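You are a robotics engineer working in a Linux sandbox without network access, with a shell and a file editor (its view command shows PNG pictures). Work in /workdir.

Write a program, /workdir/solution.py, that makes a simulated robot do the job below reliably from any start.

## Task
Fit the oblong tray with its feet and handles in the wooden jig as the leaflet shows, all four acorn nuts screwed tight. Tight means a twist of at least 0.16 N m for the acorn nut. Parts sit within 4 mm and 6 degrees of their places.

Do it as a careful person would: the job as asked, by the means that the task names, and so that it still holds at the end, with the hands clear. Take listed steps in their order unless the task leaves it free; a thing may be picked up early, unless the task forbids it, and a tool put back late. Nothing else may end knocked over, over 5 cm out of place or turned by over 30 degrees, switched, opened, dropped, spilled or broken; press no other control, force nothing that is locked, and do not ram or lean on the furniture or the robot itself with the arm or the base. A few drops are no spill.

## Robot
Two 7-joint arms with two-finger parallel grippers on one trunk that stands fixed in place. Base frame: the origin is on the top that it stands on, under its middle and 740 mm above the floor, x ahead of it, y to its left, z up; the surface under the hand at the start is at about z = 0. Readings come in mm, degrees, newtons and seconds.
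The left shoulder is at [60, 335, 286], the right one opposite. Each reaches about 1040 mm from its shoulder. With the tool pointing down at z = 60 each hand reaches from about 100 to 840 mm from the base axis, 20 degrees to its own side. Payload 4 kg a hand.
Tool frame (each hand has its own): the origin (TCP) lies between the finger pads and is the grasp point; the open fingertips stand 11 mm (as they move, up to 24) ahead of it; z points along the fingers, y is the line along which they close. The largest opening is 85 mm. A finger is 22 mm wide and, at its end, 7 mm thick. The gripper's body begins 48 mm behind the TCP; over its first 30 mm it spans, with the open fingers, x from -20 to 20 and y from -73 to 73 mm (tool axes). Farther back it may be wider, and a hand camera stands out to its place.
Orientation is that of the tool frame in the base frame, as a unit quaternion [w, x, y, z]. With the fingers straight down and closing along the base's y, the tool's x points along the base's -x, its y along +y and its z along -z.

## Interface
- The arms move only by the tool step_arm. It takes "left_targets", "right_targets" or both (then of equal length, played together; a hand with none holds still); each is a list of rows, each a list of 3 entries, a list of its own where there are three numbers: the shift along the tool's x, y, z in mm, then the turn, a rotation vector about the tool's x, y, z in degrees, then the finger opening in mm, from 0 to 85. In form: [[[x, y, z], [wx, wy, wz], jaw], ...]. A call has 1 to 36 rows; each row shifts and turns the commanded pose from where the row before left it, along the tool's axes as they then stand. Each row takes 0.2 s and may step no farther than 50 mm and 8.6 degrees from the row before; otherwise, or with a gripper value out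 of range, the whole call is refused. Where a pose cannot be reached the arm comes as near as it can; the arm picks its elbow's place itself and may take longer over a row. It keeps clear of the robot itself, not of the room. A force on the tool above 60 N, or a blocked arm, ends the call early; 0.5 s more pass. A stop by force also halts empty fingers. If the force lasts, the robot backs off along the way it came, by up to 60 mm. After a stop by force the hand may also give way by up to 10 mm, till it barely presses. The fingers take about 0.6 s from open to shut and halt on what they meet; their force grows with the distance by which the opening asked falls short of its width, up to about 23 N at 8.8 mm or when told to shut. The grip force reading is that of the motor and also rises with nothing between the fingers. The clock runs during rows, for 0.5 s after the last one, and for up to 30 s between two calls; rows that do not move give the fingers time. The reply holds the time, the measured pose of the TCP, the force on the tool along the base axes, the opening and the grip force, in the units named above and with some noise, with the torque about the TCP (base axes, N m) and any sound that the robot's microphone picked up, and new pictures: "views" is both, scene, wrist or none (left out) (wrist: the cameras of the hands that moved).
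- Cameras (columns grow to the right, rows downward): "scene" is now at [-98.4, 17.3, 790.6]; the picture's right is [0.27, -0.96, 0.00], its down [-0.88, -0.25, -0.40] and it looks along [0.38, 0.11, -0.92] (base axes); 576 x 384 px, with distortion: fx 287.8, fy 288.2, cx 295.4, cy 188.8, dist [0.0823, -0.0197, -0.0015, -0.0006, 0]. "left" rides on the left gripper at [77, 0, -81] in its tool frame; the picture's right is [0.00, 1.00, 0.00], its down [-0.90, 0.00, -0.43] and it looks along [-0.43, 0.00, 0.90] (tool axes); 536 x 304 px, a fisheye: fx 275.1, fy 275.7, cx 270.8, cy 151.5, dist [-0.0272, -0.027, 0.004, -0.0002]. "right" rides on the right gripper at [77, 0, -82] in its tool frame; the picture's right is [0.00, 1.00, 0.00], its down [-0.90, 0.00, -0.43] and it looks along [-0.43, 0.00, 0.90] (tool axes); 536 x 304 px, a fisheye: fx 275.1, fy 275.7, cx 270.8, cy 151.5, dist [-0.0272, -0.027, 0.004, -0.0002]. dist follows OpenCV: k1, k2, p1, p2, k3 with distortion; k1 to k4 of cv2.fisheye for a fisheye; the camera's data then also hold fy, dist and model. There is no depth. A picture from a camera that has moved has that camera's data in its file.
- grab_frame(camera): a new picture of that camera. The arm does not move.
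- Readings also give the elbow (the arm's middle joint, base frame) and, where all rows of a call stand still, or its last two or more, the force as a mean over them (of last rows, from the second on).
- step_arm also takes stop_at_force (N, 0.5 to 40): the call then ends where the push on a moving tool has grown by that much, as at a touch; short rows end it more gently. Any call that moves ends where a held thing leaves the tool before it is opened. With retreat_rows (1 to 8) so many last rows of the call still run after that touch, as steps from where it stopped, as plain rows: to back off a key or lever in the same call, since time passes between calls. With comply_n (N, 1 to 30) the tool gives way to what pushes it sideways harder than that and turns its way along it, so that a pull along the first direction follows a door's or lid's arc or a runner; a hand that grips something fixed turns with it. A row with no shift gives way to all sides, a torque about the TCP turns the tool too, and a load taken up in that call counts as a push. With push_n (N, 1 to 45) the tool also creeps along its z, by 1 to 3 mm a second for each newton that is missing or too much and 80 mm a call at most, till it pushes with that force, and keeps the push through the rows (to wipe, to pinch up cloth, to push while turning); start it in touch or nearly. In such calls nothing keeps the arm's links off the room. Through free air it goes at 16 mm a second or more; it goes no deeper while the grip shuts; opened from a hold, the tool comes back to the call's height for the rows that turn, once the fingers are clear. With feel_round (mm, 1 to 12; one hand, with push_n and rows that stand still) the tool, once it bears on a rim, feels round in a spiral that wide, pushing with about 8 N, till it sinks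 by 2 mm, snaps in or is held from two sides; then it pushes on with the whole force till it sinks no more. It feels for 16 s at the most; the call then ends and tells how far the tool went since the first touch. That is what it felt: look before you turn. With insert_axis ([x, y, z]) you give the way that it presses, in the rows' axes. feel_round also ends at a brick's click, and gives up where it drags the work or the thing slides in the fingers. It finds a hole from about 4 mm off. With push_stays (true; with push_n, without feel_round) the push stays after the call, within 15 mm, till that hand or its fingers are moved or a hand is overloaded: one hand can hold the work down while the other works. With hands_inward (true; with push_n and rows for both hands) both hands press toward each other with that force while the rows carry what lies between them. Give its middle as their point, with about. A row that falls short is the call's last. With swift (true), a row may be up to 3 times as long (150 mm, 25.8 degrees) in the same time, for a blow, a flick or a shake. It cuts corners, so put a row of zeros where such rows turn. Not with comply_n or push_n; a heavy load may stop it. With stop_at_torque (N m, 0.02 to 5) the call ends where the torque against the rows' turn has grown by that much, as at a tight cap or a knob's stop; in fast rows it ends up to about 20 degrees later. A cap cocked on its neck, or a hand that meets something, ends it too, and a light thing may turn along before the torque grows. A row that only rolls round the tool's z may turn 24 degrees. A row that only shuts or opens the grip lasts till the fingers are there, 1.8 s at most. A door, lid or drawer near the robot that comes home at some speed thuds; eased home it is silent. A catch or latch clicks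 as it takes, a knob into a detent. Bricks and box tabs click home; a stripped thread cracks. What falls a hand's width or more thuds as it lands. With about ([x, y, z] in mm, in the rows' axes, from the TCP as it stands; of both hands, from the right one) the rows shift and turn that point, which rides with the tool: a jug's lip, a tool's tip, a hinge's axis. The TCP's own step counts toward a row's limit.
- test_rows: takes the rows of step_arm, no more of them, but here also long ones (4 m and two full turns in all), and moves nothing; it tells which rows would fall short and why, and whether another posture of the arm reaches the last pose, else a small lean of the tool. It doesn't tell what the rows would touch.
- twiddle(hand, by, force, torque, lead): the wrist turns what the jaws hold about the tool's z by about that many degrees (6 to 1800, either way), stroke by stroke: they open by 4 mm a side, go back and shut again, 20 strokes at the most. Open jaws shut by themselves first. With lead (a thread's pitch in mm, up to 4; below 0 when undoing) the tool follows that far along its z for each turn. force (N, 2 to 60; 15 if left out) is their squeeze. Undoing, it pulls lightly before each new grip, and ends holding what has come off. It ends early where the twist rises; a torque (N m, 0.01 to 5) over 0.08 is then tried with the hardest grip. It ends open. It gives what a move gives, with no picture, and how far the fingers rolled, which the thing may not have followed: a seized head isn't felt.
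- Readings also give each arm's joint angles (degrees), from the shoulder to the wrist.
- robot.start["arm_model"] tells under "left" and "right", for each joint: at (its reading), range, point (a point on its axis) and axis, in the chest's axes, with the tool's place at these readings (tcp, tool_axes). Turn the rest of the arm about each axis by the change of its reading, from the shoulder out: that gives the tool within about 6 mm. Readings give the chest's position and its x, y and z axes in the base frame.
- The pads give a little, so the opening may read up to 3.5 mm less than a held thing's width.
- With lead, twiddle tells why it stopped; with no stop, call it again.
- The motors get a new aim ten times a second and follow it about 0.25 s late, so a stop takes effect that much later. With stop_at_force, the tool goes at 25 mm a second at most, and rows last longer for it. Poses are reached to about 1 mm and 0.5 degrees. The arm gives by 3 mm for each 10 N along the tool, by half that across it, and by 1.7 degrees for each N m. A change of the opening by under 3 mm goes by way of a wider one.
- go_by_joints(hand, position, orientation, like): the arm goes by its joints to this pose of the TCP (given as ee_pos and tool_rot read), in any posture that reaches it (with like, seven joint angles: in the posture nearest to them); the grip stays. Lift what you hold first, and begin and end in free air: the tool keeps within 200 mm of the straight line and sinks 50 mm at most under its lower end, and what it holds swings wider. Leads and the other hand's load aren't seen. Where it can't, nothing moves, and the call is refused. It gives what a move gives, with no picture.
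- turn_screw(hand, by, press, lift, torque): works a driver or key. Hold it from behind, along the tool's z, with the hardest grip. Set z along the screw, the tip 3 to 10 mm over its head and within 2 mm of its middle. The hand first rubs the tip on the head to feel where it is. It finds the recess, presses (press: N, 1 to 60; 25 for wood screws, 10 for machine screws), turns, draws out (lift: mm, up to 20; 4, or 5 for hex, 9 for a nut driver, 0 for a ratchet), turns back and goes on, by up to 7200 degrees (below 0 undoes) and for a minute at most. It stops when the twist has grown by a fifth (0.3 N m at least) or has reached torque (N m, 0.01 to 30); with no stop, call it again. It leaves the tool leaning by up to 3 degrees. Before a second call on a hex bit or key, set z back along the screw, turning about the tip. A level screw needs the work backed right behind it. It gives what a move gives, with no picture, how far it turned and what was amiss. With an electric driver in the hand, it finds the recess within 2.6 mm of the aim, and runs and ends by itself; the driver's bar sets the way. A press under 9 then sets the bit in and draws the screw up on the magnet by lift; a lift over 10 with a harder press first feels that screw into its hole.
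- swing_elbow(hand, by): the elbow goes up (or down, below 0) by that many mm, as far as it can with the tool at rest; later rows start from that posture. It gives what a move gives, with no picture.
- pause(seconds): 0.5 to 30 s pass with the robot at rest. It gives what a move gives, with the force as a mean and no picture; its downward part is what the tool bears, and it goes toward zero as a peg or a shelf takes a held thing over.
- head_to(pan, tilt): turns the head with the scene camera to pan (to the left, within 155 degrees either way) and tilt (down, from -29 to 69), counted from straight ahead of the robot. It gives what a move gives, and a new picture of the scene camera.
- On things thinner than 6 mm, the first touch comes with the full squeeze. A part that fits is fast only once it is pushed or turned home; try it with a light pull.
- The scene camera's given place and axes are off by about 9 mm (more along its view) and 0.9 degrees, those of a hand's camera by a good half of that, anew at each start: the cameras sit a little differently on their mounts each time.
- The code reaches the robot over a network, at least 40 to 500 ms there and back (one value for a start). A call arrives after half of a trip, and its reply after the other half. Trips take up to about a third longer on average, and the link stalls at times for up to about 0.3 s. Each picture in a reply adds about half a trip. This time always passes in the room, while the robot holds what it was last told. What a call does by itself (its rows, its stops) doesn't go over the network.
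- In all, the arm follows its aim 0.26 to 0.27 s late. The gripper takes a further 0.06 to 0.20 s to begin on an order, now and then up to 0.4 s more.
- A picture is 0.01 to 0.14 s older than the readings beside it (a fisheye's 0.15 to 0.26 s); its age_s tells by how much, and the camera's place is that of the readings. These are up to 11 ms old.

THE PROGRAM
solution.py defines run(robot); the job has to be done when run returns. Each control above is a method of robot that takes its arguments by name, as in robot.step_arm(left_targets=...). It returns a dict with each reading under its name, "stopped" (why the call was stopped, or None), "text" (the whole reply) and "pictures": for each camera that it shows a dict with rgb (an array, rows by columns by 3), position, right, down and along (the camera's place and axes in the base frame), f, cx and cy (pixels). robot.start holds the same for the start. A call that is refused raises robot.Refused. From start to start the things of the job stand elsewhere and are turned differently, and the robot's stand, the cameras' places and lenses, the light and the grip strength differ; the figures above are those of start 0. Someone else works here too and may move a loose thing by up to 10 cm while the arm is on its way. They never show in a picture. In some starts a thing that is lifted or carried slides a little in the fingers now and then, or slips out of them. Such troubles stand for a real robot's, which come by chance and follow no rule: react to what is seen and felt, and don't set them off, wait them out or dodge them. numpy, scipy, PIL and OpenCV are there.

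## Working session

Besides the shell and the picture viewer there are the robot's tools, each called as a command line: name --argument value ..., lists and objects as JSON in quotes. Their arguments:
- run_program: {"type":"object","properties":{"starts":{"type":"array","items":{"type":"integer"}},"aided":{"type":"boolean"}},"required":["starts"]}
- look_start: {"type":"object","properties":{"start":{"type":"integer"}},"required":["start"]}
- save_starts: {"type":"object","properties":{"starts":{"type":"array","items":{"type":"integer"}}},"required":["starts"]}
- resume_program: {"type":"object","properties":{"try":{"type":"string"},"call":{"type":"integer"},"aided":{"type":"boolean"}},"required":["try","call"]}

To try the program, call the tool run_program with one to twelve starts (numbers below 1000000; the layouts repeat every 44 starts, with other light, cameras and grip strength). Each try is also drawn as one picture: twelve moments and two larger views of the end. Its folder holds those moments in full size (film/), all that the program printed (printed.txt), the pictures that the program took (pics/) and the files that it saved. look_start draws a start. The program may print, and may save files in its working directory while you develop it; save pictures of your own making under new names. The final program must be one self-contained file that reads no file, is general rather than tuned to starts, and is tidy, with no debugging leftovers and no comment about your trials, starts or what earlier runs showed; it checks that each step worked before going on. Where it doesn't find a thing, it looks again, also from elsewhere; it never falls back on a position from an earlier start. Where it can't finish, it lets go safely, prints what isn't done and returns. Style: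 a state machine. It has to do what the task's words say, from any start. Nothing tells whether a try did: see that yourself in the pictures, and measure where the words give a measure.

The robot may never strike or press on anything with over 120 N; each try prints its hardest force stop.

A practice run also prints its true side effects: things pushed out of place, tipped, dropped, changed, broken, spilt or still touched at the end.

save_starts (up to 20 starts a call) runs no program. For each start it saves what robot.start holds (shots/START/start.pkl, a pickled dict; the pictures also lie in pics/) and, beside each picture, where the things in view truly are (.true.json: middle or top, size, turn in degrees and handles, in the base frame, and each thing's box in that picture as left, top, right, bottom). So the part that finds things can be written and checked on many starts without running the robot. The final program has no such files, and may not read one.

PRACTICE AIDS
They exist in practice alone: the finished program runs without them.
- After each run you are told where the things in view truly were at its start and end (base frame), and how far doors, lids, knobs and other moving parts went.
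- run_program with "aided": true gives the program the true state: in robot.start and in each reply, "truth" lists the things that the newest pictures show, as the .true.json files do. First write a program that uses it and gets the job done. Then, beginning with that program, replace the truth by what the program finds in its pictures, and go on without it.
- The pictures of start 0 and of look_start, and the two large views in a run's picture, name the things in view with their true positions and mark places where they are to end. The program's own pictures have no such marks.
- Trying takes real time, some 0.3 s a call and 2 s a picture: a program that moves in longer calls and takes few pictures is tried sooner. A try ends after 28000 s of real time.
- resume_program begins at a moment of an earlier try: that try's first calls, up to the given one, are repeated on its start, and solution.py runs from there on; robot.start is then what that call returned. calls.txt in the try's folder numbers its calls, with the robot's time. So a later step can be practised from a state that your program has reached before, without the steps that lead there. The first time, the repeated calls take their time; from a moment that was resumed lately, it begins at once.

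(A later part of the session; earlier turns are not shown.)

run_program --starts '[0,1,2,3,4,5,6,7,8,9,10,11]' --aided true

```text
start 0: the program ran to its end; ended at 1675 s after 730 calls; force stops 0; side effects: none; picture: runs/027_start0/film.png
truly, at the start (base frame, mm): tray foot middle [242.0, 104.0, 24.0], turned -92.0 degrees; tray foot middle [261.0, 17.0, 24.0], turned 95.0 degrees; tray foot middle [348.0, -113.0, 24.0], turned -56.0 degrees; tray foot middle [526.0, -305.0, 24.0], turned 172.0 degrees; oblong tray middle [326.0, 377.0, 12.0], turned 25.0 degrees; tray handle middle [105.0, -205.0, 25.0], turned -114.0 degrees; tray handle middle [208.0, -333.0, 25.0], turned 89.0 degrees; acorn nut middle [520.0, -188.0, 15.0], turned -7.0 degrees; acorn nut middle [257.0, -146.0, 15.0], turned 94.0 degrees; acorn nut middle [532.0, -20.0, 15.0], turned -94.0 degrees; acorn nut middle [516.0, -109.0, 15.0], turned -133.0 degrees; leaflet middle [717.0, 136.0, 133.0], turned -88.0 degrees
truly, at the end (base frame, mm): tray foot middle [432.0, 152.0, 35.0], turned 90.0 degrees; tray foot middle [328.0, -52.0, 35.0], turned -179.0 degrees; tray foot middle [432.0, -52.0, 35.0], turned 180.0 degrees; oblong tray middle [379.0, 50.0, 55.0], turned -90.0 degrees; tray handle middle [379.0, 150.0, 71.0], turned 92.0 degrees; tray handle middle [380.0, -52.0, 72.0], turned 90.0 degrees; acorn nut middle [520.0, -188.0, 15.0], turned -7.0 degrees; acorn nut middle [546.0, 9.0, 12.0], turned -56.0 degrees; acorn nut middle [328.0, 152.0, 64.0], turned -112.0 degrees; acorn nut middle [516.0, -109.0, 15.0], turned -133.0 degrees
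@341s #222 the tray has slipped out of the fingers
@360s #240 the fingers have missed the tray
@646s #415 the nut 1 does not go in
@715s #468 the nut 1 does not go in
@1061s #576 the nut 1 does not get tight
@1363s #651 the nut 1 does not get tight
@1668s #726 the nut 1 does not get tight
@1674s #730 not done: nut 1, nut 2, nut 3, nut 4
@1674s #730 END 1674s calls 730 looks 86 cpu 45 mishaps 7

start 1: the program ran to its end; ended at 1262 s after 535 calls; force stops 0; side effects: none; picture: runs/027_start1/film.png
truly, at the start (base frame, mm): tray foot middle [419.0, 70.0, 24.0], turned 109.0 degrees; tray foot middle [332.0, -9.0, 24.0], turned 170.0 degrees; tray foot middle [502.0, -76.0, 24.0], turned 71.0 degrees; tray foot middle [122.0, 41.0, 24.0], turned -66.0 degrees; oblong tray middle [896.0, 149.0, 12.0], turned 19.0 degrees; tray handle middle [679.0, -128.0, 25.0], turned 80.0 degrees; tray handle middle [322.0, -80.0, 25.0], turned -91.0 degrees; acorn nut middle [667.0, 218.0, 15.0], turned 59.0 degrees; acorn nut middle [334.0, -221.0, 15.0], turned 162.0 degrees; acorn nut middle [424.0, -11.0, 15.0], turned -33.0 degrees; acorn nut middle [548.0, 118.0, 15.0], turned 137.0 degrees; leaflet middle [628.0, -308.0, 133.0], turned 178.0 degrees
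truly, at the end (base frame, mm): oblong tray middle [601.0, 19.0, 55.0], turned 0.0 degrees; tray handle middle [703.0, 19.0, 71.0], turned 0.0 degrees; tray handle middle [499.0, 19.0, 71.0], turned -180.0 degrees; acorn nut middle [498.0, 72.0, 64.0], turned -19.0 degrees; acorn nut middle [498.0, -32.0, 64.0], turned 168.0 degrees; acorn nut middle [702.0, -32.0, 64.0], turned -112.0 degrees; acorn nut middle [702.0, 72.0, 64.0], turned -118.0 degrees
@1262s #535 the tray is fitted and its four nuts are tight
@1262s #535 END 1262s calls 535 looks 76 cpu 46 mishaps 0

start 2: the program ran to its end; ended at 1236 s after 624 calls; force stops 0; side effects: none; picture: runs/027_start2/film.png
truly, at the start (base frame, mm): tray foot middle [148.0, -340.0, 24.0], turned 157.0 degrees; tray foot middle [154.0, -173.0, 24.0], turned 108.0 degrees; tray foot middle [352.0, -308.0, 24.0], turned -38.0 degrees; tray foot middle [271.0, -131.0, 24.0], turned -45.0 degrees; oblong tray middle [385.0, 423.0, 12.0], turned -41.0 degrees; tray handle middle [496.0, -40.0, 25.0], turned -24.0 degrees; tray handle middle [459.0, -187.0, 25.0], turned -65.0 degrees; acorn nut middle [279.0, -207.0, 15.0], turned -19.0 degrees; acorn nut middle [421.0, -381.0, 15.0], turned 85.0 degrees; acorn nut middle [212.0, -231.0, 15.0], turned 91.0 degrees; acorn nut middle [217.0, -289.0, 15.0], turned 84.0 degrees; leaflet middle [696.0, 60.0, 133.0], turned -88.0 degrees
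truly, at the end (base frame, mm): tray foot middle [148.0, -340.0, 24.0], turned 157.0 degrees; tray foot middle [432.0, 152.0, 35.0], turned 90.0 degrees; tray foot middle [328.0, -52.0, 35.0], turned 0.0 degrees; tray foot middle [328.0, 152.0, 35.0], turned 0.0 degrees; oblong tray middle [385.0, 423.0, 12.0], turned -41.0 degrees; tray handle middle [496.0, -40.0, 25.0], turned -24.0 degrees; tray handle middle [459.0, -187.0, 25.0], turned -65.0 degrees; acorn nut middle [279.0, -207.0, 15.0], turned -19.0 degrees; acorn nut middle [421.0, -381.0, 15.0], turned 85.0 degrees; acorn nut middle [212.0, -231.0, 15.0], turned 91.0 degrees; acorn nut middle [217.0, -289.0, 15.0], turned 84.0 degrees
@1227s #621 no foot within reach is to be found
@1235s #624 not done: foot 4, tray, handle 1, handle 2, nut 1, nut 2, nut 3, nut 4
@1235s #624 END 1235s calls 624 looks 116 cpu 62 mishaps 0

start 3: the program ran to its end; ended at 1230 s after 588 calls; force stops 0; side effects: none; picture: runs/027_start3/film.png
truly, at the start (base frame, mm): tray foot middle [410.0, -113.0, 24.0], turned -70.0 degrees; tray foot middle [308.0, -333.0, 24.0], turned -89.0 degrees; tray foot middle [263.0, -346.0, 24.0], turned -154.0 degrees; tray foot middle [84.0, -137.0, 24.0], turned 50.0 degrees; oblong tray middle [334.0, 384.0, 12.0], turned -50.0 degrees; tray handle middle [373.0, -184.0, 25.0], turned 89.0 degrees; tray handle middle [387.0, -323.0, 25.0], turned -4.0 degrees; acorn nut middle [129.0, -44.0, 15.0], turned -166.0 degrees; acorn nut middle [228.0, 164.0, 15.0], turned -77.0 degrees; acorn nut middle [207.0, -250.0, 15.0], turned -170.0 degrees; acorn nut middle [360.0, -115.0, 15.0], turned 25.0 degrees; leaflet middle [675.0, 95.0, 133.0], turned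 -89.0 degrees
truly, at the end (base frame, mm): oblong tray middle [330.0, 51.0, 55.0], turned -90.0 degrees; tray handle middle [330.0, 153.0, 71.0], turned 90.0 degrees; tray handle middle [330.0, -52.0, 71.0], turned -90.0 degrees; acorn nut middle [278.0, -52.0, 64.0], turned 172.0 degrees; acorn nut middle [278.0, 152.0, 64.0], turned -38.0 degrees; acorn nut middle [382.0, -52.0, 64.0], turned 167.0 degrees; acorn nut middle [382.0, 152.0, 64.0], turned 25.0 degrees
@1230s #588 the tray is fitted and its four nuts are tight
@1230s #588 END 1230s calls 588 looks 81 cpu 44 mishaps 0

start 4: the program ran to its end; ended at 1261 s after 530 calls; force stops 0; side effects: none; picture: runs/027_start4/film.png
truly, at the start (base frame, mm): tray foot middle [295.0, 203.0, 24.0], turned -117.0 degrees; tray foot middle [113.0, 6.0, 24.0], turned 94.0 degrees; tray foot middle [67.0, 85.0, 24.0], turned -165.0 degrees; tray foot middle [322.0, -38.0, 24.0], turned 112.0 degrees; oblong tray middle [813.0, 128.0, 12.0], turned -142.0 degrees; tray handle middle [388.0, -118.0, 25.0], turned 68.0 degrees; tray handle middle [234.0, 5.0, 25.0], turned 150.0 degrees; acorn nut middle [357.0, 208.0, 15.0], turned 14.0 degrees; acorn nut middle [491.0, 62.0, 15.0], turned -104.0 degrees; acorn nut middle [514.0, 144.0, 15.0], turned 165.0 degrees; acorn nut middle [450.0, 135.0, 15.0], turned -19.0 degrees; leaflet middle [541.0, -350.0, 133.0], turned 176.0 degrees
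truly, at the end (base frame, mm): tray foot middle [652.0, -82.0, 35.0], turned -92.0 degrees; tray foot middle [448.0, 22.0, 35.0], turned 88.0 degrees; tray foot middle [448.0, -82.0, 35.0], turned 178.0 degrees; oblong tray middle [550.0, -31.0, 55.0], turned -180.0 degrees; tray handle middle [652.0, -30.0, 71.0], turned 0.0 degrees; tray handle middle [449.0, -30.0, 71.0], turned -180.0 degrees; acorn nut middle [448.0, -82.0, 64.0], turned -76.0 degrees; acorn nut middle [652.0, 22.0, 64.0], turned 9.0 degrees; acorn nut middle [652.0, -82.0, 64.0], turned 114.0 degrees; acorn nut middle [448.0, 22.0, 64.0], turned -38.0 degrees; leaflet middle [541.0, -350.0, 133.0], turned 176.0 degrees
@1261s #530 the tray is fitted and its four nuts are tight
@1261s #530 END 1261s calls 530 looks 76 cpu 41 mishaps 0

start 5: the program ran to its end; ended at 474 s after 338 calls; force stops 0; side effects: none; picture: runs/027_start5/film.png
truly, at the start (base frame, mm): tray foot middle [399.0, -89.0, 24.0], turned -40.0 degrees; tray foot middle [132.0, 54.0, 24.0], turned -169.0 degrees; tray foot middle [212.0, 60.0, 24.0], turned -12.0 degrees; tray foot middle [325.0, -162.0, 24.0], turned 3.0 degrees; oblong tray middle [861.0, 153.0, 12.0], turned 22.0 degrees; tray handle middle [321.0, -68.0, 25.0], turned 180.0 degrees; tray handle middle [172.0, -167.0, 25.0], turned 60.0 degrees; acorn nut middle [246.0, -60.0, 15.0], turned -27.0 degrees; acorn nut middle [548.0, 133.0, 15.0], turned 19.0 degrees; acorn nut middle [385.0, 157.0, 15.0], turned 115.0 degrees; acorn nut middle [152.0, 9.0, 15.0], turned -79.0 degrees; leaflet middle [636.0, -327.0, 133.0], turned -174.0 degrees
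truly, at the end (base frame, mm): tray foot middle [652.0, -80.0, 26.0], turned 1.0 degrees; tray foot middle [466.0, 122.0, 24.0], turned 90.0 degrees; tray foot middle [448.0, 22.0, 35.0], turned 0.0 degrees; tray foot middle [448.0, -82.0, 35.0], turned 0.0 degrees; oblong tray middle [861.0, 153.0, 12.0], turned 22.0 degrees; tray handle middle [321.0, -68.0, 25.0], turned 180.0 degrees; tray handle middle [172.0, -167.0, 25.0], turned 60.0 degrees; acorn nut middle [246.0, -60.0, 15.0], turned -27.0 degrees; acorn nut middle [548.0, 133.0, 15.0], turned 19.0 degrees; acorn nut middle [385.0, 157.0, 15.0], turned 115.0 degrees; acorn nut middle [152.0, 9.0, 15.0], turned -79.0 degrees
@140s #91 the foot has slipped out of the fingers
@260s #170 the foot has slipped out of the fingers
@295s #197 the foot has slid in the fingers
@350s #240 the foot 3 does not go in
@401s #282 the foot 3 does not go in
@453s #324 the foot 3 does not go in
@474s #338 not done: foot 3, foot 4, tray, handle 1, handle 2, nut 1, nut 2, nut 3, nut 4
@474s #338 END 474s calls 338 looks 63 cpu 26 mishaps 6

start 6: the program ran to its end; ended at 1388 s after 653 calls; force stops 0; side effects: none; picture: runs/027_start6/film.png
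truly, at the start (base frame, mm): tray foot middle [133.0, -232.0, 24.0], turned 19.0 degrees; tray foot middle [201.0, -193.0, 24.0], turned 179.0 degrees; tray foot middle [86.0, -90.0, 24.0], turned -121.0 degrees; tray foot middle [139.0, -36.0, 24.0], turned -14.0 degrees; oblong tray middle [389.0, 469.0, 12.0], turned -162.0 degrees; tray handle middle [398.0, -82.0, 25.0], turned 33.0 degrees; tray handle middle [378.0, -245.0, 25.0], turned -89.0 degrees; acorn nut middle [413.0, 49.0, 15.0], turned -5.0 degrees; acorn nut middle [264.0, 136.0, 15.0], turned 139.0 degrees; acorn nut middle [272.0, 291.0, 15.0], turned 24.0 degrees; acorn nut middle [299.0, -24.0, 15.0], turned 37.0 degrees; leaflet middle [701.0, 300.0, 133.0], turned -95.0 degrees
truly, at the end (base frame, mm): oblong tray middle [380.0, 201.0, 55.0], turned 90.0 degrees; tray handle middle [380.0, 302.0, 71.0], turned 90.0 degrees; tray handle middle [380.0, 99.0, 71.0], turned -90.0 degrees; acorn nut middle [328.0, 302.0, 64.0], turned 87.0 degrees; acorn nut middle [328.0, 98.0, 64.0], turned 124.0 degrees; acorn nut middle [432.0, 302.0, 64.0], turned -7.0 degrees; acorn nut middle [432.0, 98.0, 64.0], turned 19.0 degrees
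@133s #87 the foot has slid in the fingers
@1388s #653 the tray is fitted and its four nuts are tight
@1388s #653 END 1388s calls 653 looks 88 cpu 44 mishaps 1

start 7: the program ran to its end; ended at 1469 s after 728 calls; force stops 0; side effects: none; picture: runs/027_start7/film.png
truly, at the start (base frame, mm): tray foot middle [487.0, -86.0, 24.0], turned 88.0 degrees; tray foot middle [183.0, -42.0, 24.0], turned -100.0 degrees; tray foot middle [415.0, -120.0, 24.0], turned -5.0 degrees; tray foot middle [331.0, 0.0, 24.0], turned 143.0 degrees; oblong tray middle [937.0, 143.0, 12.0], turned -42.0 degrees; tray handle middle [404.0, -31.0, 25.0], turned 27.0 degrees; tray handle middle [671.0, -100.0, 25.0], turned 90.0 degrees; acorn nut middle [444.0, 182.0, 15.0], turned 169.0 degrees; acorn nut middle [311.0, -77.0, 15.0], turned -93.0 degrees; acorn nut middle [378.0, 276.0, 15.0], turned 128.0 degrees; acorn nut middle [147.0, 78.0, 15.0], turned -151.0 degrees; leaflet middle [561.0, -304.0, 133.0], turned 177.0 degrees
truly, at the end (base frame, mm): oblong tray middle [601.0, 19.0, 55.0], turned -180.0 degrees; tray handle middle [499.0, 20.0, 71.0], turned 0.0 degrees; tray handle middle [702.0, 19.0, 71.0], turned 180.0 degrees; acorn nut middle [498.0, -32.0, 64.0], turned 150.0 degrees; acorn nut middle [702.0, -32.0, 64.0], turned 153.0 degrees; acorn nut middle [702.0, 72.0, 64.0], turned -139.0 degrees; acorn nut middle [498.0, 72.0, 64.0], turned 103.0 degrees; leaflet middle [561.0, -304.0, 133.0], turned 177.0 degrees
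@168s #120 the foot has slipped out of the fingers
@244s #165 the foot 2 does not go in
@275s #191 the foot has slipped out of the fingers
@431s #298 the foot 4 does not go in
@435s #302 the foot has slipped out of the fingers
@571s #403 the right arm was stopped on its way: stopped in row 18 (right hand): the arm was blocked (upper arm on something outside); the commanded pose is now the measured one
@1469s #728 the tray is fitted and its four nuts are tight
@1469s #728 END 1469s calls 728 looks 101 cpu 50 mishaps 6

start 8: the program ran to its end; ended at 1576 s after 687 calls; force stops 0; side effects: none; picture: runs/027_start8/film.png
truly, at the start (base frame, mm): tray foot middle [301.0, 69.0, 24.0], turned 70.0 degrees; tray foot middle [213.0, 305.0, 24.0], turned 80.0 degrees; tray foot middle [403.0, 1.0, 24.0], turned -73.0 degrees; tray foot middle [425.0, 314.0, 24.0], turned 94.0 degrees; oblong tray middle [873.0, 14.0, 12.0], turned 69.0 degrees; tray handle middle [617.0, -134.0, 25.0], turned 127.0 degrees; tray handle middle [280.0, -147.0, 25.0], turned 78.0 degrees; acorn nut middle [268.0, 225.0, 15.0], turned 48.0 degrees; acorn nut middle [272.0, -57.0, 15.0], turned -9.0 degrees; acorn nut middle [559.0, 238.0, 15.0], turned 132.0 degrees; acorn nut middle [391.0, -132.0, 15.0], turned -51.0 degrees; leaflet middle [549.0, -299.0, 133.0], turned 178.0 degrees
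truly, at the end (base frame, mm): tray foot middle [702.0, 72.0, 35.0], turned -2.0 degrees; oblong tray middle [600.0, 19.0, 55.0], turned 0.0 degrees; tray handle middle [499.0, 20.0, 71.0], turned 180.0 degrees; tray handle middle [702.0, 20.0, 71.0], turned 0.0 degrees; acorn nut middle [702.0, 72.0, 64.0], turned 145.0 degrees; acorn nut middle [702.0, -32.0, 64.0], turned -124.0 degrees; acorn nut middle [498.0, 72.0, 64.0], turned 129.0 degrees; acorn nut middle [498.0, -32.0, 64.0], turned -167.0 degrees; leaflet middle [549.0, -299.0, 133.0], turned 178.0 degrees
@396s #242 the foot has slid in the fingers
@587s #359 the fingers have met something beside the handle
@666s #399 the handle 1 does not go in
@1575s #687 the tray is fitted and its four nuts are tight
@1575s #687 END 1575s calls 687 looks 96 cpu 41 mishaps 3

start 9: the program ran to its end; ended at 1275 s after 598 calls; force stops 0; side effects: none; picture: runs/027_start9/film.png
truly, at the start (base frame, mm): tray foot middle [346.0, -361.0, 24.0], turned -44.0 degrees; tray foot middle [180.0, -236.0, 24.0], turned 163.0 degrees; tray foot middle [392.0, -388.0, 24.0], turned -160.0 degrees; tray foot middle [492.0, -289.0, 24.0], turned 85.0 degrees; oblong tray middle [400.0, 376.0, 12.0], turned -32.0 degrees; tray handle middle [472.0, -223.0, 25.0], turned 85.0 degrees; tray handle middle [265.0, -220.0, 25.0], turned 128.0 degrees; acorn nut middle [486.0, -92.0, 15.0], turned 54.0 degrees; acorn nut middle [297.0, -308.0, 15.0], turned -98.0 degrees; acorn nut middle [402.0, -490.0, 15.0], turned 91.0 degrees; acorn nut middle [439.0, -174.0, 15.0], turned -119.0 degrees; leaflet middle [655.0, -27.0, 133.0], turned -90.0 degrees
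truly, at the end (base frame, mm): tray foot middle [432.0, -102.0, 35.0], turned 178.0 degrees; tray foot middle [328.0, -102.0, 35.0], turned 178.0 degrees; oblong tray middle [380.0, 1.0, 55.0], turned -90.0 degrees; tray handle middle [380.0, 102.0, 71.0], turned 91.0 degrees; tray handle middle [381.0, -102.0, 71.0], turned 90.0 degrees; acorn nut middle [328.0, 102.0, 64.0], turned 64.0 degrees; acorn nut middle [432.0, -102.0, 64.0], turned -97.0 degrees; acorn nut middle [328.0, -102.0, 64.0], turned 95.0 degrees; acorn nut middle [432.0, 102.0, 64.0], turned -112.0 degrees
@398s #261 the tray has slipped out of the fingers
@437s #279 the left arm was stopped on its way: stopped in row 26 (left hand): the arm was blocked; the commanded pose is now the measured one
@1275s #598 the tray is fitted and its four nuts are tight
@1275s #598 END 1275s calls 598 looks 85 cpu 53 mishaps 2

start 10: the program ran to its end; ended at 1358 s after 616 calls; force stops 0; side effects: none; picture: runs/027_start10/film.png
truly, at the start (base frame, mm): tray foot middle [432.0, -110.0, 24.0], turned 76.0 degrees; tray foot middle [841.0, 105.0, 24.0], turned -179.0 degrees; tray foot middle [602.0, 6.0, 24.0], turned 123.0 degrees; tray foot middle [540.0, 146.0, 24.0], turned 22.0 degrees; oblong tray middle [205.0, -97.0, 12.0], turned -79.0 degrees; tray handle middle [759.0, 180.0, 25.0], turned -144.0 degrees; tray handle middle [763.0, -262.0, 25.0], turned -119.0 degrees; acorn nut middle [440.0, 184.0, 15.0], turned -41.0 degrees; acorn nut middle [663.0, -111.0, 15.0], turned 57.0 degrees; acorn nut middle [883.0, -69.0, 15.0], turned 124.0 degrees; acorn nut middle [913.0, 70.0, 15.0], turned -47.0 degrees; leaflet middle [378.0, 353.0, 133.0], turned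 -4.0 degrees
truly, at the end (base frame, mm): oblong tray middle [449.0, 29.0, 55.0], turned 0.0 degrees; tray handle middle [552.0, 30.0, 71.0], turned 180.0 degrees; tray handle middle [347.0, 30.0, 71.0], turned 180.0 degrees; acorn nut middle [552.0, 82.0, 64.0], turned -62.0 degrees; acorn nut middle [552.0, -22.0, 64.0], turned 62.0 degrees; acorn nut middle [348.0, 82.0, 64.0], turned -70.0 degrees; acorn nut middle [348.0, -22.0, 64.0], turned -145.0 degrees; leaflet middle [378.0, 353.0, 133.0], turned -4.0 degrees
@200s #123 the foot has slid in the fingers
@756s #408 the nut 2 does not go in
@1358s #616 the tray is fitted and its four nuts are tight
@1358s #616 END 1358s calls 616 looks 88 cpu 45 mishaps 2

start 11: the program ran to its end; ended at 1221 s after 525 calls; force stops 0; side effects: none; picture: runs/027_start11/film.png
truly, at the start (base frame, mm): tray foot middle [233.0, 58.0, 24.0], turned 23.0 degrees; tray foot middle [582.0, 91.0, 24.0], turned -67.0 degrees; tray foot middle [312.0, -109.0, 24.0], turned 1.0 degrees; tray foot middle [187.0, -50.0, 24.0], turned 150.0 degrees; oblong tray middle [895.0, 3.0, 12.0], turned -117.0 degrees; tray handle middle [618.0, -209.0, 25.0], turned 90.0 degrees; tray handle middle [286.0, 210.0, 25.0], turned 107.0 degrees; acorn nut middle [237.0, -24.0, 15.0], turned 6.0 degrees; acorn nut middle [376.0, -38.0, 15.0], turned 61.0 degrees; acorn nut middle [149.0, 104.0, 15.0], turned -124.0 degrees; acorn nut middle [129.0, -70.0, 15.0], turned 163.0 degrees; leaflet middle [565.0, -371.0, 133.0], turned -179.0 degrees
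truly, at the end (base frame, mm): tray foot middle [448.0, 22.0, 35.0], turned -2.0 degrees; tray foot middle [652.0, 22.0, 35.0], turned -92.0 degrees; tray foot middle [448.0, -82.0, 35.0], turned 178.0 degrees; oblong tray middle [550.0, -30.0, 55.0], turned -180.0 degrees; tray handle middle [652.0, -29.0, 71.0], turned 0.0 degrees; tray handle middle [448.0, -29.0, 71.0], turned -180.0 degrees; acorn nut middle [448.0, -82.0, 64.0], turned 11.0 degrees; acorn nut middle [652.0, 22.0, 64.0], turned 71.0 degrees; acorn nut middle [448.0, 22.0, 64.0], turned -143.0 degrees; acorn nut middle [652.0, -82.0, 64.0], turned 38.0 degrees; leaflet middle [565.0, -371.0, 133.0], turned -179.0 degrees
@1221s #525 the tray is fitted and its four nuts are tight
@1221s #525 END 1221s calls 525 looks 73 cpu 42 mishaps 0
```

```bash
cd /workdir && awk '/^\[3[0-9][0-9]s/,/^\[4[5-9][0-9]s/' runs/027_start0/log.txt | cut -c1-260 | head -90
```

```text
[310s #208 cpu22] choose
      plan tray (325.1 377.4 0.0 y24.6 t0.0) q1.00 -> tray: left cost 0.4 skew 0.0 goal (379.2 50.1 43.0 y90.0 t0.0)
[310s #209 cpu23] approach
      fit approach L40 tray (326.2 375.1 0.0 y25.2 t0.0) m0.45 s0.68 d[ 1.1 -2.3  0.   0.   0.   0.5] err[0.2 -1.9 -0.4 y0.2 T0 z0]
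[315s #213 cpu23] grasp
[324s #218 cpu23] carry
      swing {'hand': 'left', 'by': 23.334824272095943} now off 111.0
      #221 step_arm {'the left upper arm leant on something, up to 8 N': ''}
      #222 step_arm {'the left upper arm leant on something, up to 35 N': '', 'heard': 'thud', 'hardest press of base, trunk or arm so far': '35 N', 'STOP': 'stopped in row 27 (left hand): the held thing left the tool; the commanded pose is now the measured on
the tray has slipped out of the fingers
[341s #222 cpu24] recover
[341s #222 cpu24] choose
[341s #222 cpu24] find
      #224 step_arm {'hardest press of base, trunk or arm so far': '35 N'}
      #225 pause {'hardest press of base, trunk or arm so far': '35 N'}
      fit search L41 tray (226.2 273.5 0.0 y101.8 t0.0) m0.69 s0.77 d[-5.8  9.5  0.   0.   0.  -3.2] err[-2.8 1.5 -10.4 y-1.2 T4 z-3]
[346s #226 cpu24] choose
      plan tray (226.2 273.5 0.0 y101.8 t0.0) q1.00 -> tray: left cost 0.4 skew 0.2 goal (379.2 50.1 43.0 y90.0 t0.0)
[346s #227 cpu24] approach
      #229 step_arm {'hardest press of base, trunk or arm so far': '35 N'}
      #230 pause {'hardest press of base, trunk or arm so far': '35 N'}
      fit approach L42 tray (213.9 270.9 0.0 y102.2 t0.0) m0.45 s0.55 d[-12.3  -2.6   0.    0.    0.    0.3] err[-15.1 -1.1 -10.4 y-0.8 T4 z-3]
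[350s #231 cpu25] choose
      plan tray (213.9 270.9 0.0 y102.2 t0.0) q1.00 -> tray: left cost 0.2 skew 0.2 goal (379.2 50.1 43.0 y90.0 t0.0)
[350s #232 cpu25] approach
      #234 step_arm {'hardest press of base, trunk or arm so far': '35 N'}
      #235 pause {'hardest press of base, trunk or arm so far': '35 N'}
      fit approach L43 tray (217.9 271.8 0.0 y101.7 t0.0) m0.43 s0.60 d[ 4.   0.9  0.   0.   0.  -0.5] err[-11.1 -0.2 -10.4 y-1.3 T4 z-3]
[354s #236 cpu25] grasp
      #237 step_arm {'hardest press of base, trunk or arm so far': '35 N'}
      #238 step_arm {'hardest press of base, trunk or arm so far': '35 N'}
      #239 step_arm {'hardest press of base, trunk or arm so far': '35 N'}
      #240 step_arm {'hardest press of base, trunk or arm so far': '35 N'}
the fingers have missed the tray
[360s #240 cpu25] recover
      #241 step_arm {'hardest press of base, trunk or arm so far': '35 N'}
      #242 step_arm {'hardest press of base, trunk or arm so far': '35 N'}
[364s #242 cpu25] choose
      plan tray (217.9 271.8 0.0 y101.7 t0.0) q1.00 -> tray: left cost 0.2 skew 0.2 goal (379.2 50.1 43.0 y90.0 t0.0)
[364s #243 cpu25] approach
      #245 step_arm {'hardest press of base, trunk or arm so far': '35 N'}
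      #246 pause {'hardest press of base, trunk or arm so far': '35 N'}
      fit approach L44 tray (213.0 270.8 0.0 y101.6 t0.0) m0.48 s0.59 d[-4.9 -1.   0.   0.   0.  -0.1] err[-13.0 -1.2 -10.4 y-1.4 T4 z-3]
[367s #247 cpu25] choose
      plan tray (213.0 270.8 0.0 y101.6 t0.0) q1.00 -> tray: left cost 0.2 skew 0.2 goal (379.2 50.1 43.0 y90.0 t0.0)
[367s #248 cpu25] approach
      #250 step_arm {'hardest press of base, trunk or arm so far': '35 N'}
      #251 pause {'hardest press of base, trunk or arm so far': '35 N'}
      fit approach L45 tray (214.5 271.2 0.0 y101.2 t0.0) m0.34 s0.58 d[ 1.5  0.4  0.   0.   0.  -0.4] err[-11.5 -0.8 -10.4 y-1.8 T4 z-3]
[371s #252 cpu25] choose
[371s #252 cpu25] find
      #254 step_arm {'hardest press of base, trunk or arm so far': '35 N'}
      #255 pause {'hardest press of base, trunk or arm so far': '35 N'}
      fit search L46 tray (226.6 272.9 0.0 y104.2 t0.0) m0.56 s0.83 d[-5.4  0.9  0.   0.   0.  -0.8] err[0.6 0.9 -10.4 y1.2 T4 z-3]
      #258 step_arm {'hardest press of base, trunk or arm so far': '35 N'}
      #259 pause {'hardest press of base, trunk or arm so far': '35 N'}
      fit <genexpr> L46 tray (226.6 271.6 9.5 y102.9 t4.6) m0.77 s0.83 d[13.6  0.8  9.5 -3.  -3.5  1.4] err[-0.1 0.1 -1.0 y-0.1 T4 z-3]
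      fit <genexpr> L46 tray (226.6 271.5 9.5 y102.9 t4.6) m0.77 s0.83 d[-0.  -1.3  9.5 -2.9 -3.6 -1.2] err[-0.1 0.1 -0.9 y-0.1 T4 z-3]
      fit <genexpr> L46 tray (226.6 271.5 9.5 y102.9 t4.6) m0.77 s0.83 d[ -0.   -1.3 -40.5  -2.9  -3.6  -1.2] err[-0.1 0.1 -0.9 y-0.1 T4 z-3]
[383s #260 cpu26] choose
      plan tray (226.6 271.6 9.5 y102.9 t4.6) q1.00 -> tray: left cost 0.4 skew 0.2 goal (379.2 50.1 43.0 y90.0 t0.0)
[383s #261 cpu26] approach
      #263 step_arm {'hardest press of base, trunk or arm so far': '35 N'}
      #264 pause {'hardest press of base, trunk or arm so far': '35 N'}
      fit approach L48 tray (223.9 270.9 9.3 y103.0 t4.6) m0.52 s0.60 d[-2.7 -0.7 -0.1 -0.   0.   0.1] err[-2.8 -0.5 -1.1 y-0.0 T4 z-3]
[388s #265 cpu26] grasp
      #266 step_arm {'hardest press of base, trunk or arm so far': '35 N'}
      #267 step_arm {'hardest press of base, trunk or arm so far': '35 N'}
      #268 step_arm {'hardest press of base, trunk or arm so far': '35 N'}
      #269 step_arm {'hardest press of base, trunk or arm so far': '35 N'}
      #270 step_arm {'hardest press of base, trunk or arm so far': '35 N'}
[398s #270 cpu26] carry
      #272 step_arm {'hardest press of base, trunk or arm so far': '35 N'}
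[403s #272 cpu26] line_up_tray
      #274 step_arm {'hardest press of base, trunk or arm so far': '35 N'}
      #275 pause {'hardest press of base, trunk or arm so far': '35 N'}
      fit line_up_tray L49 tray (379.3 51.3 70.2 y89.6 t2.2) m0.92 s0.79 d[-0.6  1.4 -3.4  0.5 -2.  -0.5] err[-1.1 1.3 -0.3 y-0.4 T2 z64]
      fit line_up_tray L49 holes (379.2 50.4 70.1 y90.0 t2.0) m1.00 s0.81 d[-0.1 -0.9 -0.1  0.1  0.2  0.5] err[-1.2 0.4 -0.3 y0.0 T2 z64]
      #277 step_arm {'hardest press of base, trunk or arm so far': '35 N'}
      #278 pause {'hardest press of base, trunk or arm so far': '35 N'}
      fit line_up_tray L50 tray (380.1 52.8 75.5 y89.4 t0.1) m0.88 s0.82 d[ 0.2  0.9 -0.3 -0.4 -0.3 -0.6] err[-0.9 1.8 -0.9 y-0.6 T1 z73]
      fit line_up_tray L50 holes (380.0 51.8 75.6 y89.9 t0.4) m1.00 s0.81 d[-0.1 -1.   0.1  0.2  0.2  0.5] err[-0.9 0.8 -0.8 y-0.1 T1 z73]
      #280 step_arm {'hardest press of base, trunk or arm so far': '35 N'}
[415s #280 cpu26] seat
      #281 step_arm {'hardest press of base, trunk or arm so far': '35 N'}
      #282 step_arm {'hardest press of base, trunk or arm so far': '35 N'}
      lowered: off goal [ 1.2 -0.4 -2.4 -0.1  0.3 -0.1] F[-0.4, 0.2, -3.9] w2.8 touch
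      #283 step_arm {'hardest press of base, trunk or arm so far': '35 N'}
[427s #283 cpu27] carry
      #285 step_arm {'hardest press of base, trunk or arm so far': '35 N'}
```

```bash
cd /workdir && awk '/^\[5[6-9][0-9]s/,/^\[10[6-9][0-9]s/' runs/027_start0/log.txt | cut -c1-300 | head -170
```

```text
[562s #362 cpu30] carry
      #364 step_arm {'hardest press of base, trunk or arm so far': '35 N'}
[568s #364 cpu30] seat
      #365 pause {'hardest press of base, trunk or arm so far': '35 N'}
      HELD handle  err[-1.9 0.0 -1.3 y-0.1 T1 z74] w 12.4 12.4
      #367 step_arm {'hardest press of base, trunk or arm so far': '35 N'}
      #368 step_arm {'hardest press of base, trunk or arm so far': '35 N'}
      #369 step_arm {'hardest press of base, trunk or arm so far': '35 N'}
      #370 step_arm {'hardest press of base, trunk or arm so far': '35 N'}
      lowered: off goal [ 1.   0.6 10.5  0.1  0.6 -0.1] F[0.3, 0.4, -0.1] w12.4 touch
      #371 step_arm {'hardest press of base, trunk or arm so far': '35 N'}
      #372 step_arm {'hardest press of base, trunk or arm so far': '35 N'}
      lowered: off goal [ 0.  -0.2 -0.3 -0.3 -0.2 -0.2] F[0.2, -0.1, 0.7] w12.4 touch
[583s #372 cpu30] release
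      #373 step_arm {'hardest press of base, trunk or arm so far': '35 N'}
      #374 step_arm {'hardest press of base, trunk or arm so far': '35 N'}
      #375 pause {'hardest press of base, trunk or arm so far': '35 N'}
      fit shows L66 handle (379.1 -50.8 46.0 y89.5 t0.0) m0.36 s0.87 d[-0.1  1.1  0.   0.   0.  -0.5] err[-1.9 1.2 -0.7 y-0.5 T0 z46]
      #377 swing_elbow {'hardest press of base, trunk or arm so far': '35 N'}
      swing {'hand': 'left', 'by': 6.885759901785718} now off 59.0
      #379 step_arm {'hardest press of base, trunk or arm so far': '35 N'}
      #380 pause {'hardest press of base, trunk or arm so far': '35 N'}
      fit shows L67 handle (380.0 -51.2 46.0 y89.7 t0.0) m0.70 s0.97 d[ 0.8  0.8  0.   0.   0.  -0.3] err[-1.0 0.8 -0.7 y-0.3 T0 z46]
[595s #381 cpu30] choose
[595s #381 cpu30] inspect
      #383 step_arm {'hardest press of base, trunk or arm so far': '35 N'}
      #384 pause {'hardest press of base, trunk or arm so far': '35 N'}
      fit shows L68 handle (376.8 151.1 46.0 y89.9 t0.0) m0.80 s1.00 d[-2.5 -1.   0.   0.   0.  -0.1] err[-2.2 -0.9 -0.7 y-0.1 T0 z46]
      fit shows L68 handle (379.0 -51.0 46.0 y90.3 t0.0) m0.78 s1.00 d[-0.2  0.9  0.   0.   0.   0.3] err[-2.0 1.0 -0.7 y0.3 T0 z46]
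      spot L68 nut q0.59 (257 -147 0) err[-0.3 -0.5 -0.5 y-0.0 T0 z0]
[598s #385 cpu31] choose
      plan nut (256.5 -146.7 0.0 y-1.1 t0.0) q0.84 -> nut 1: left cost 0.9 skew 0.2 goal (327.2 152.1 56.0 y180.0 t0.0)
[598s #386 cpu33] approach
      #388 step_arm {'hardest press of base, trunk or arm so far': '35 N'}
      #389 pause {'hardest press of base, trunk or arm so far': '35 N'}
      spot L69 nut q1.34 (257 -145 0) err[0.5 0.6 -0.5 y-0.0 T0 z0]
[605s #390 cpu33] grasp
      #391 step_arm {'hardest press of base, trunk or arm so far': '35 N'}
      #392 step_arm {'hardest press of base, trunk or arm so far': '35 N'}
      #393 step_arm {'hardest press of base, trunk or arm so far': '35 N'}
      #394 step_arm {'hardest press of base, trunk or arm so far': '35 N'}
      #395 pause {'hardest press of base, trunk or arm so far': '35 N'}
      fit grasp L70 nut (257.5 -145.0 0.0 y0.0 t0.0) m0.80 s0.58 d[0.  0.4 0.  0.  0.  0. ] err[0.5 1.0 -0.5 y-0.0 T1 z0]
      #397 step_arm {'hardest press of base, trunk or arm so far': '35 N'}
[615s #397 cpu33] carry
      #399 step_arm {'hardest press of base, trunk or arm so far': '35 N'}
[622s #399 cpu33] seat
      #400 pause {'hardest press of base, trunk or arm so far': '35 N'}
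      HELD nut  err[-0.7 -0.9 -0.6 y-0.0 T1 z76] w 23.6 23.6
      #402 step_arm {'hardest press of base, trunk or arm so far': '35 N'}
      #403 step_arm {'hardest press of base, trunk or arm so far': '35 N'}
      #404 step_arm {'hardest press of base, trunk or arm so far': '35 N'}
      #405 step_arm {'hardest press of base, trunk or arm so far': '35 N'}
      lowered: off goal [ 0.1 -0.1 -3.5 -0.3  0.3 -0.1] F[-0.6, 0.4, -0.4] w23.6 free
      #406 step_arm {'hardest press of base, trunk or arm so far': '35 N'}
[633s #406 cpu33] carry
      #408 step_arm {'hardest press of base, trunk or arm so far': '35 N'}
[634s #408 cpu33] seat
      #409 pause {'hardest press of base, trunk or arm so far': '35 N'}
      HELD nut  err[-0.6 -0.6 -0.2 y-0.0 T1 z74] w 23.6 23.6
      #411 step_arm {'hardest press of base, trunk or arm so far': '35 N'}
      #412 step_arm {'hardest press of base, trunk or arm so far': '35 N'}
      #413 step_arm {'hardest press of base, trunk or arm so far': '35 N'}
      #414 step_arm {'hardest press of base, trunk or arm so far': '35 N'}
      lowered: off goal [-0.1 -0.3 -4.3 -0.3 -0.2 -0.1] F[0.2, -0.2, -0.9] w23.6 free
      #415 step_arm {'hardest press of base, trunk or arm so far': '35 N'}
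the nut 1 does not go in
[646s #415 cpu33] recover
      #417 step_arm {'hardest press of base, trunk or arm so far': '35 N'}
[649s #417 cpu33] carry
      #418 swing_elbow {'hardest press of base, trunk or arm so far': '35 N'}
      swing {'hand': 'left', 'by': 9.974702406991582} now off 31.0
      #420 step_arm {'hardest press of base, trunk or arm so far': '35 N'}
      #421 pause {'hardest press of base, trunk or arm so far': '35 N'}
      fit has_slid L73 nut (522.9 -10.0 24.1 y179.8 t3.6) m0.59 s0.58 d[-2.6 -0.6 -1.5 -0.8  3.5 -0. ] err[-2.2 -0.8 -1.4 y-0.0 T1 z25]
[653s #422 cpu33] set_down
      #423 pause {'hardest press of base, trunk or arm so far': '35 N'}
      HELD nut  err[-0.6 -0.4 0.1 y-0.0 T1 z25] w 23.6 23.6
      #425 step_arm {'hardest press of base, trunk or arm so far': '35 N'}
      #426 step_arm {'hardest press of base, trunk or arm so far': '35 N'}
      lowered: off goal [-0.7 -2.8 25.7 -0.7 -0.5 -0.3] F[0.3, 0.3, 1.1] w23.6 touch
      #427 step_arm {'hardest press of base, trunk or arm so far': '35 N'}
      #428 step_arm {'hardest press of base, trunk or arm so far': '35 N'}
[661s #428 cpu33] choose
      plan nut (527.3 -10.8 0.0 y180.0 t0.0) q0.55 -> nut 1: left cost 0.6 skew 0.2 goal (327.2 152.1 56.0 y180.0 t0.0)
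[661s #429 cpu35] approach
      #431 step_arm {'hardest press of base, trunk or arm so far': '35 N'}
      #432 pause {'hardest press of base, trunk or arm so far': '35 N'}
      spot L75 nut q0.61 (544 8 0) err[-2.0 -0.6 2.5 y0.0 T90 z-5] | nut q0.86 (514 -109 0) err[-1.5 -0.4 -0.5 y-0.0 T0 z0] | nut q1.01 (537 -28 0) err[-1.0 0.3 0.5 y0.0 T0 z0]
[666s #433 cpu36] choose
      plan nut (544.0 8.4 0.0 y5.3 t0.0) q0.61 -> nut 1: left cost 0.8 skew 0.2 goal (327.2 152.1 56.0 y-30.0 t0.0)
[666s #434 cpu38] approach
      #436 step_arm {'hardest press of base, trunk or arm so far': '35 N'}
      #437 pause {'hardest press of base, trunk or arm so far': '35 N'}
      spot L76 nut-lying q1.05 (535 1 12) err[0.5 1.1 -0.1 y0.0 T90 z-5] | nut q0.55 (515 -109 0) err[-0.9 -0.3 -0.5 y0.0 T0 z0] | nut q0.61 (538 -28 0) err[-0.1 0.3 0.5 y0.0 T0 z0]
[672s #438 cpu38] choose
      plan nut (537.0 -27.7 0.0 y1.9 t0.0) q1.01 -> nut 1: left cost 0.7 skew 0.2 goal (327.2 152.1 56.0 y-30.0 t0.0)
[672s #439 cpu40] approach
      #441 step_arm {'hardest press of base, trunk or arm so far': '35 N'}
      #442 pause {'hardest press of base, trunk or arm so far': '35 N'}
      spot L77 nut q0.82 (543 8 0) err[-2.7 -1.5 2.5 y0.0 T90 z-5] | nut q1.05 (537 -28 0) err[-1.1 -0.4 0.5 y0.0 T0 z0] | nut q0.60 (515 -110 0) err[-1.4 -0.6 -0.5 y0.0 T0 z0]
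[678s #443 cpu40] grasp
      #444 step_arm {'hardest press of base, trunk or arm so far': '35 N'}
      #445 step_arm {'hardest press of base, trunk or arm so far': '35 N'}
      #446 step_arm {'hardest press of base, trunk or arm so far': '35 N'}
      #447 step_arm {'hardest press of base, trunk or arm so far': '35 N'}
      #448 pause {'hardest press of base, trunk or arm so far': '35 N'}
      fit grasp L78 nut (536.3 -28.0 0.0 y2.3 t0.0) m0.52 s0.58 d[-0.6  0.5  0.   0.   0.  -0.5] err[-0.7 -1.0 -0.5 y0.0 T0 z0]
      #450 step_arm {'hardest press of base, trunk or arm so far': '35 N'}
[688s #450 cpu40] carry
      #452 step_arm {'hardest press of base, trunk or arm so far': '35 N'}
[692s #452 cpu40] seat
      #453 pause {'hardest press of base, trunk or arm so far': '35 N'}
      HELD nut  err[-1.0 -0.7 0.1 y0.0 T0 z74] w 23.6 23.6
      #455 step_arm {'hardest press of base, trunk or arm so far': '35 N'}
      #456 step_arm {'hardest press of base, trunk or arm so far': '35 N'}
      #457 step_arm {'hardest press of base, trunk or arm so far': '35 N'}
      #458 step_arm {'hardest press of base, trunk or arm so far': '35 N'}
      lowered: off goal [ 0.   0.9 -2.3 -0.1 -0.   0.1] F[-0.3, 0.3, -1.2] w23.6 free
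      #459 step_arm {'hardest press of base, trunk or arm so far': '35 N'}
[703s #459 cpu40] carry
      #461 step_arm {'hardest press of base, trunk or arm so far': '35 N'}
[704s #461 cpu40] seat
      #462 pause {'hardest press of base, trunk or arm so far': '35 N'}
      HELD nut  err[-1.0 -1.1 -0.6 y0.0 T0 z75] w 23.6 23.6
      #464 step_arm {'hardest press of base, trunk or arm so far': '35 N'}
      #465 step_arm {'hardest press of base, trunk or arm so far': '35 N'}
      #466 step_arm {'hardest press of base, trunk or arm so far': '35 N'}
      #467 step_arm {'hardest press of base, trunk or arm so far': '35 N'}
      lowered: off goal [ 0.2 -0.  -3.3 -0.  -0.1  0.2] F[-0.4, 0.0, -0.8] w23.6 free
      #468 step_arm {'hardest press of base, trunk or arm so far': '35 N'}
the nut 1 does not go in
[715s #468 cpu40] recover
      #470 step_arm {'hardest press of base, trunk or arm so far': '35 N'}
[718s #470 cpu41] carry
      #472 step_arm {'hardest press of base, trunk or arm so far': '35 N'}
      #473 pause {'hardest press of base, trunk or arm so far': '35 N'}
      fit has_slid L81 nut (523.9 87.2 22.9 y-45.1 t4.9) m0.81 s0.58 d[-3.2 -0.5 -1.7 -1.2  4.7  0. ] err[-2.9 -0.5 -1.6 y0.0 T0 z25]
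[721s #474 cpu41] set_down
      #475 pause {'hardest press of base, trunk or arm so far': '35 N'}
      HELD nut  err[-0.8 -0.3 0.0 y0.0 T0 z25] w 23.6 23.6
      #477 step_arm {'hardest press of base, trunk or arm so far': '35 N'}
      #478 step_arm {'hardest press of base, trunk or arm so far': '35 N'}
      lowered: off goal [0.3 0.2 0.1 0.1 0.1 0. ] F[-0.2, 0.7, 0.5] w23.6 touch
      #479 step_arm {'hardest press of base, trunk or arm so far': '35 N'}
      #480 step_arm {'hardest press of base, trunk or arm so far': '35 N'}
[732s #480 cpu41] choose
      plan nut (528.3 88.2 0.0 y-45.0 t0.0) q0.55 -> nut 1: left cost 0.6 skew 0.2 goal (327.2 152.1 56.0 y-60.0 t0.0)
[732s #481 cpu43] approach
      #483 step_arm {'hardest press of base, trunk or arm so far': '35 N'}
      #484 pause {'hardest press of base, trunk or arm so far': '35 N'}
      spot L83 nut-lying q1.09 (535 2 12) err[0.6 1.9 -0.1 y0.0 T90 z-5] | nut q1.17 (528 88 0) err[-1.7 0.3 -0.5 y0.0 T0 z0]
[738s #485 cpu43] grasp
      #486 step_arm {'hardest press of base, trunk or arm so far': '35 N'}
      #487 step_arm {'hardest press of base, trunk or arm so far': '35 N'}
      #488 step_arm {'hardest press of base, trunk or arm so far': '35 N'}
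      #489 step_arm {'hardest press of base, trunk or arm so far': '35 N'}
      #490 pause {'hardest press of base, trunk or arm so far': '35 N'}
      fit grasp L84 nut (526.4 87.6 0.0 y-40.3 t0.0) m0.49 s0.58 d[-1.9 -0.7  0.   0.   0.  -0.4] err[-2.6 -1.4 -0.5 y0.0 T0 z0]
      #492 step_arm {'hardest press of base, trunk or arm so far': '35 N'}
[748s #492 cpu43] carry
      #494 step_arm {'hardest press of base, trunk or arm so far': '35 N'}
[750s #494 cpu43] seat
      #495 pause {'hardest press of base, trunk or arm so far': '35 N'}
      HELD nut  err[-0.5 0.1 -0.2 y0.0 T0 z73] w 23.8 23.8
      #497 step_arm {'hardest press of base, trunk or arm so far': '35 N'}
      #498 step_arm {'hardest press of base, trunk or arm so far': '35 N'}
      #499 step_arm {'hardest press of base, trunk or arm so far': '35 N'}
      #500 step_arm {'hardest press of base, trunk or arm so far': '35 N'}
      lowered: off goal [-0.7  0.5 -2.2  0.1  0.2 -0.5] F[0.4, -0.3, -0.3] w23.8 free
```

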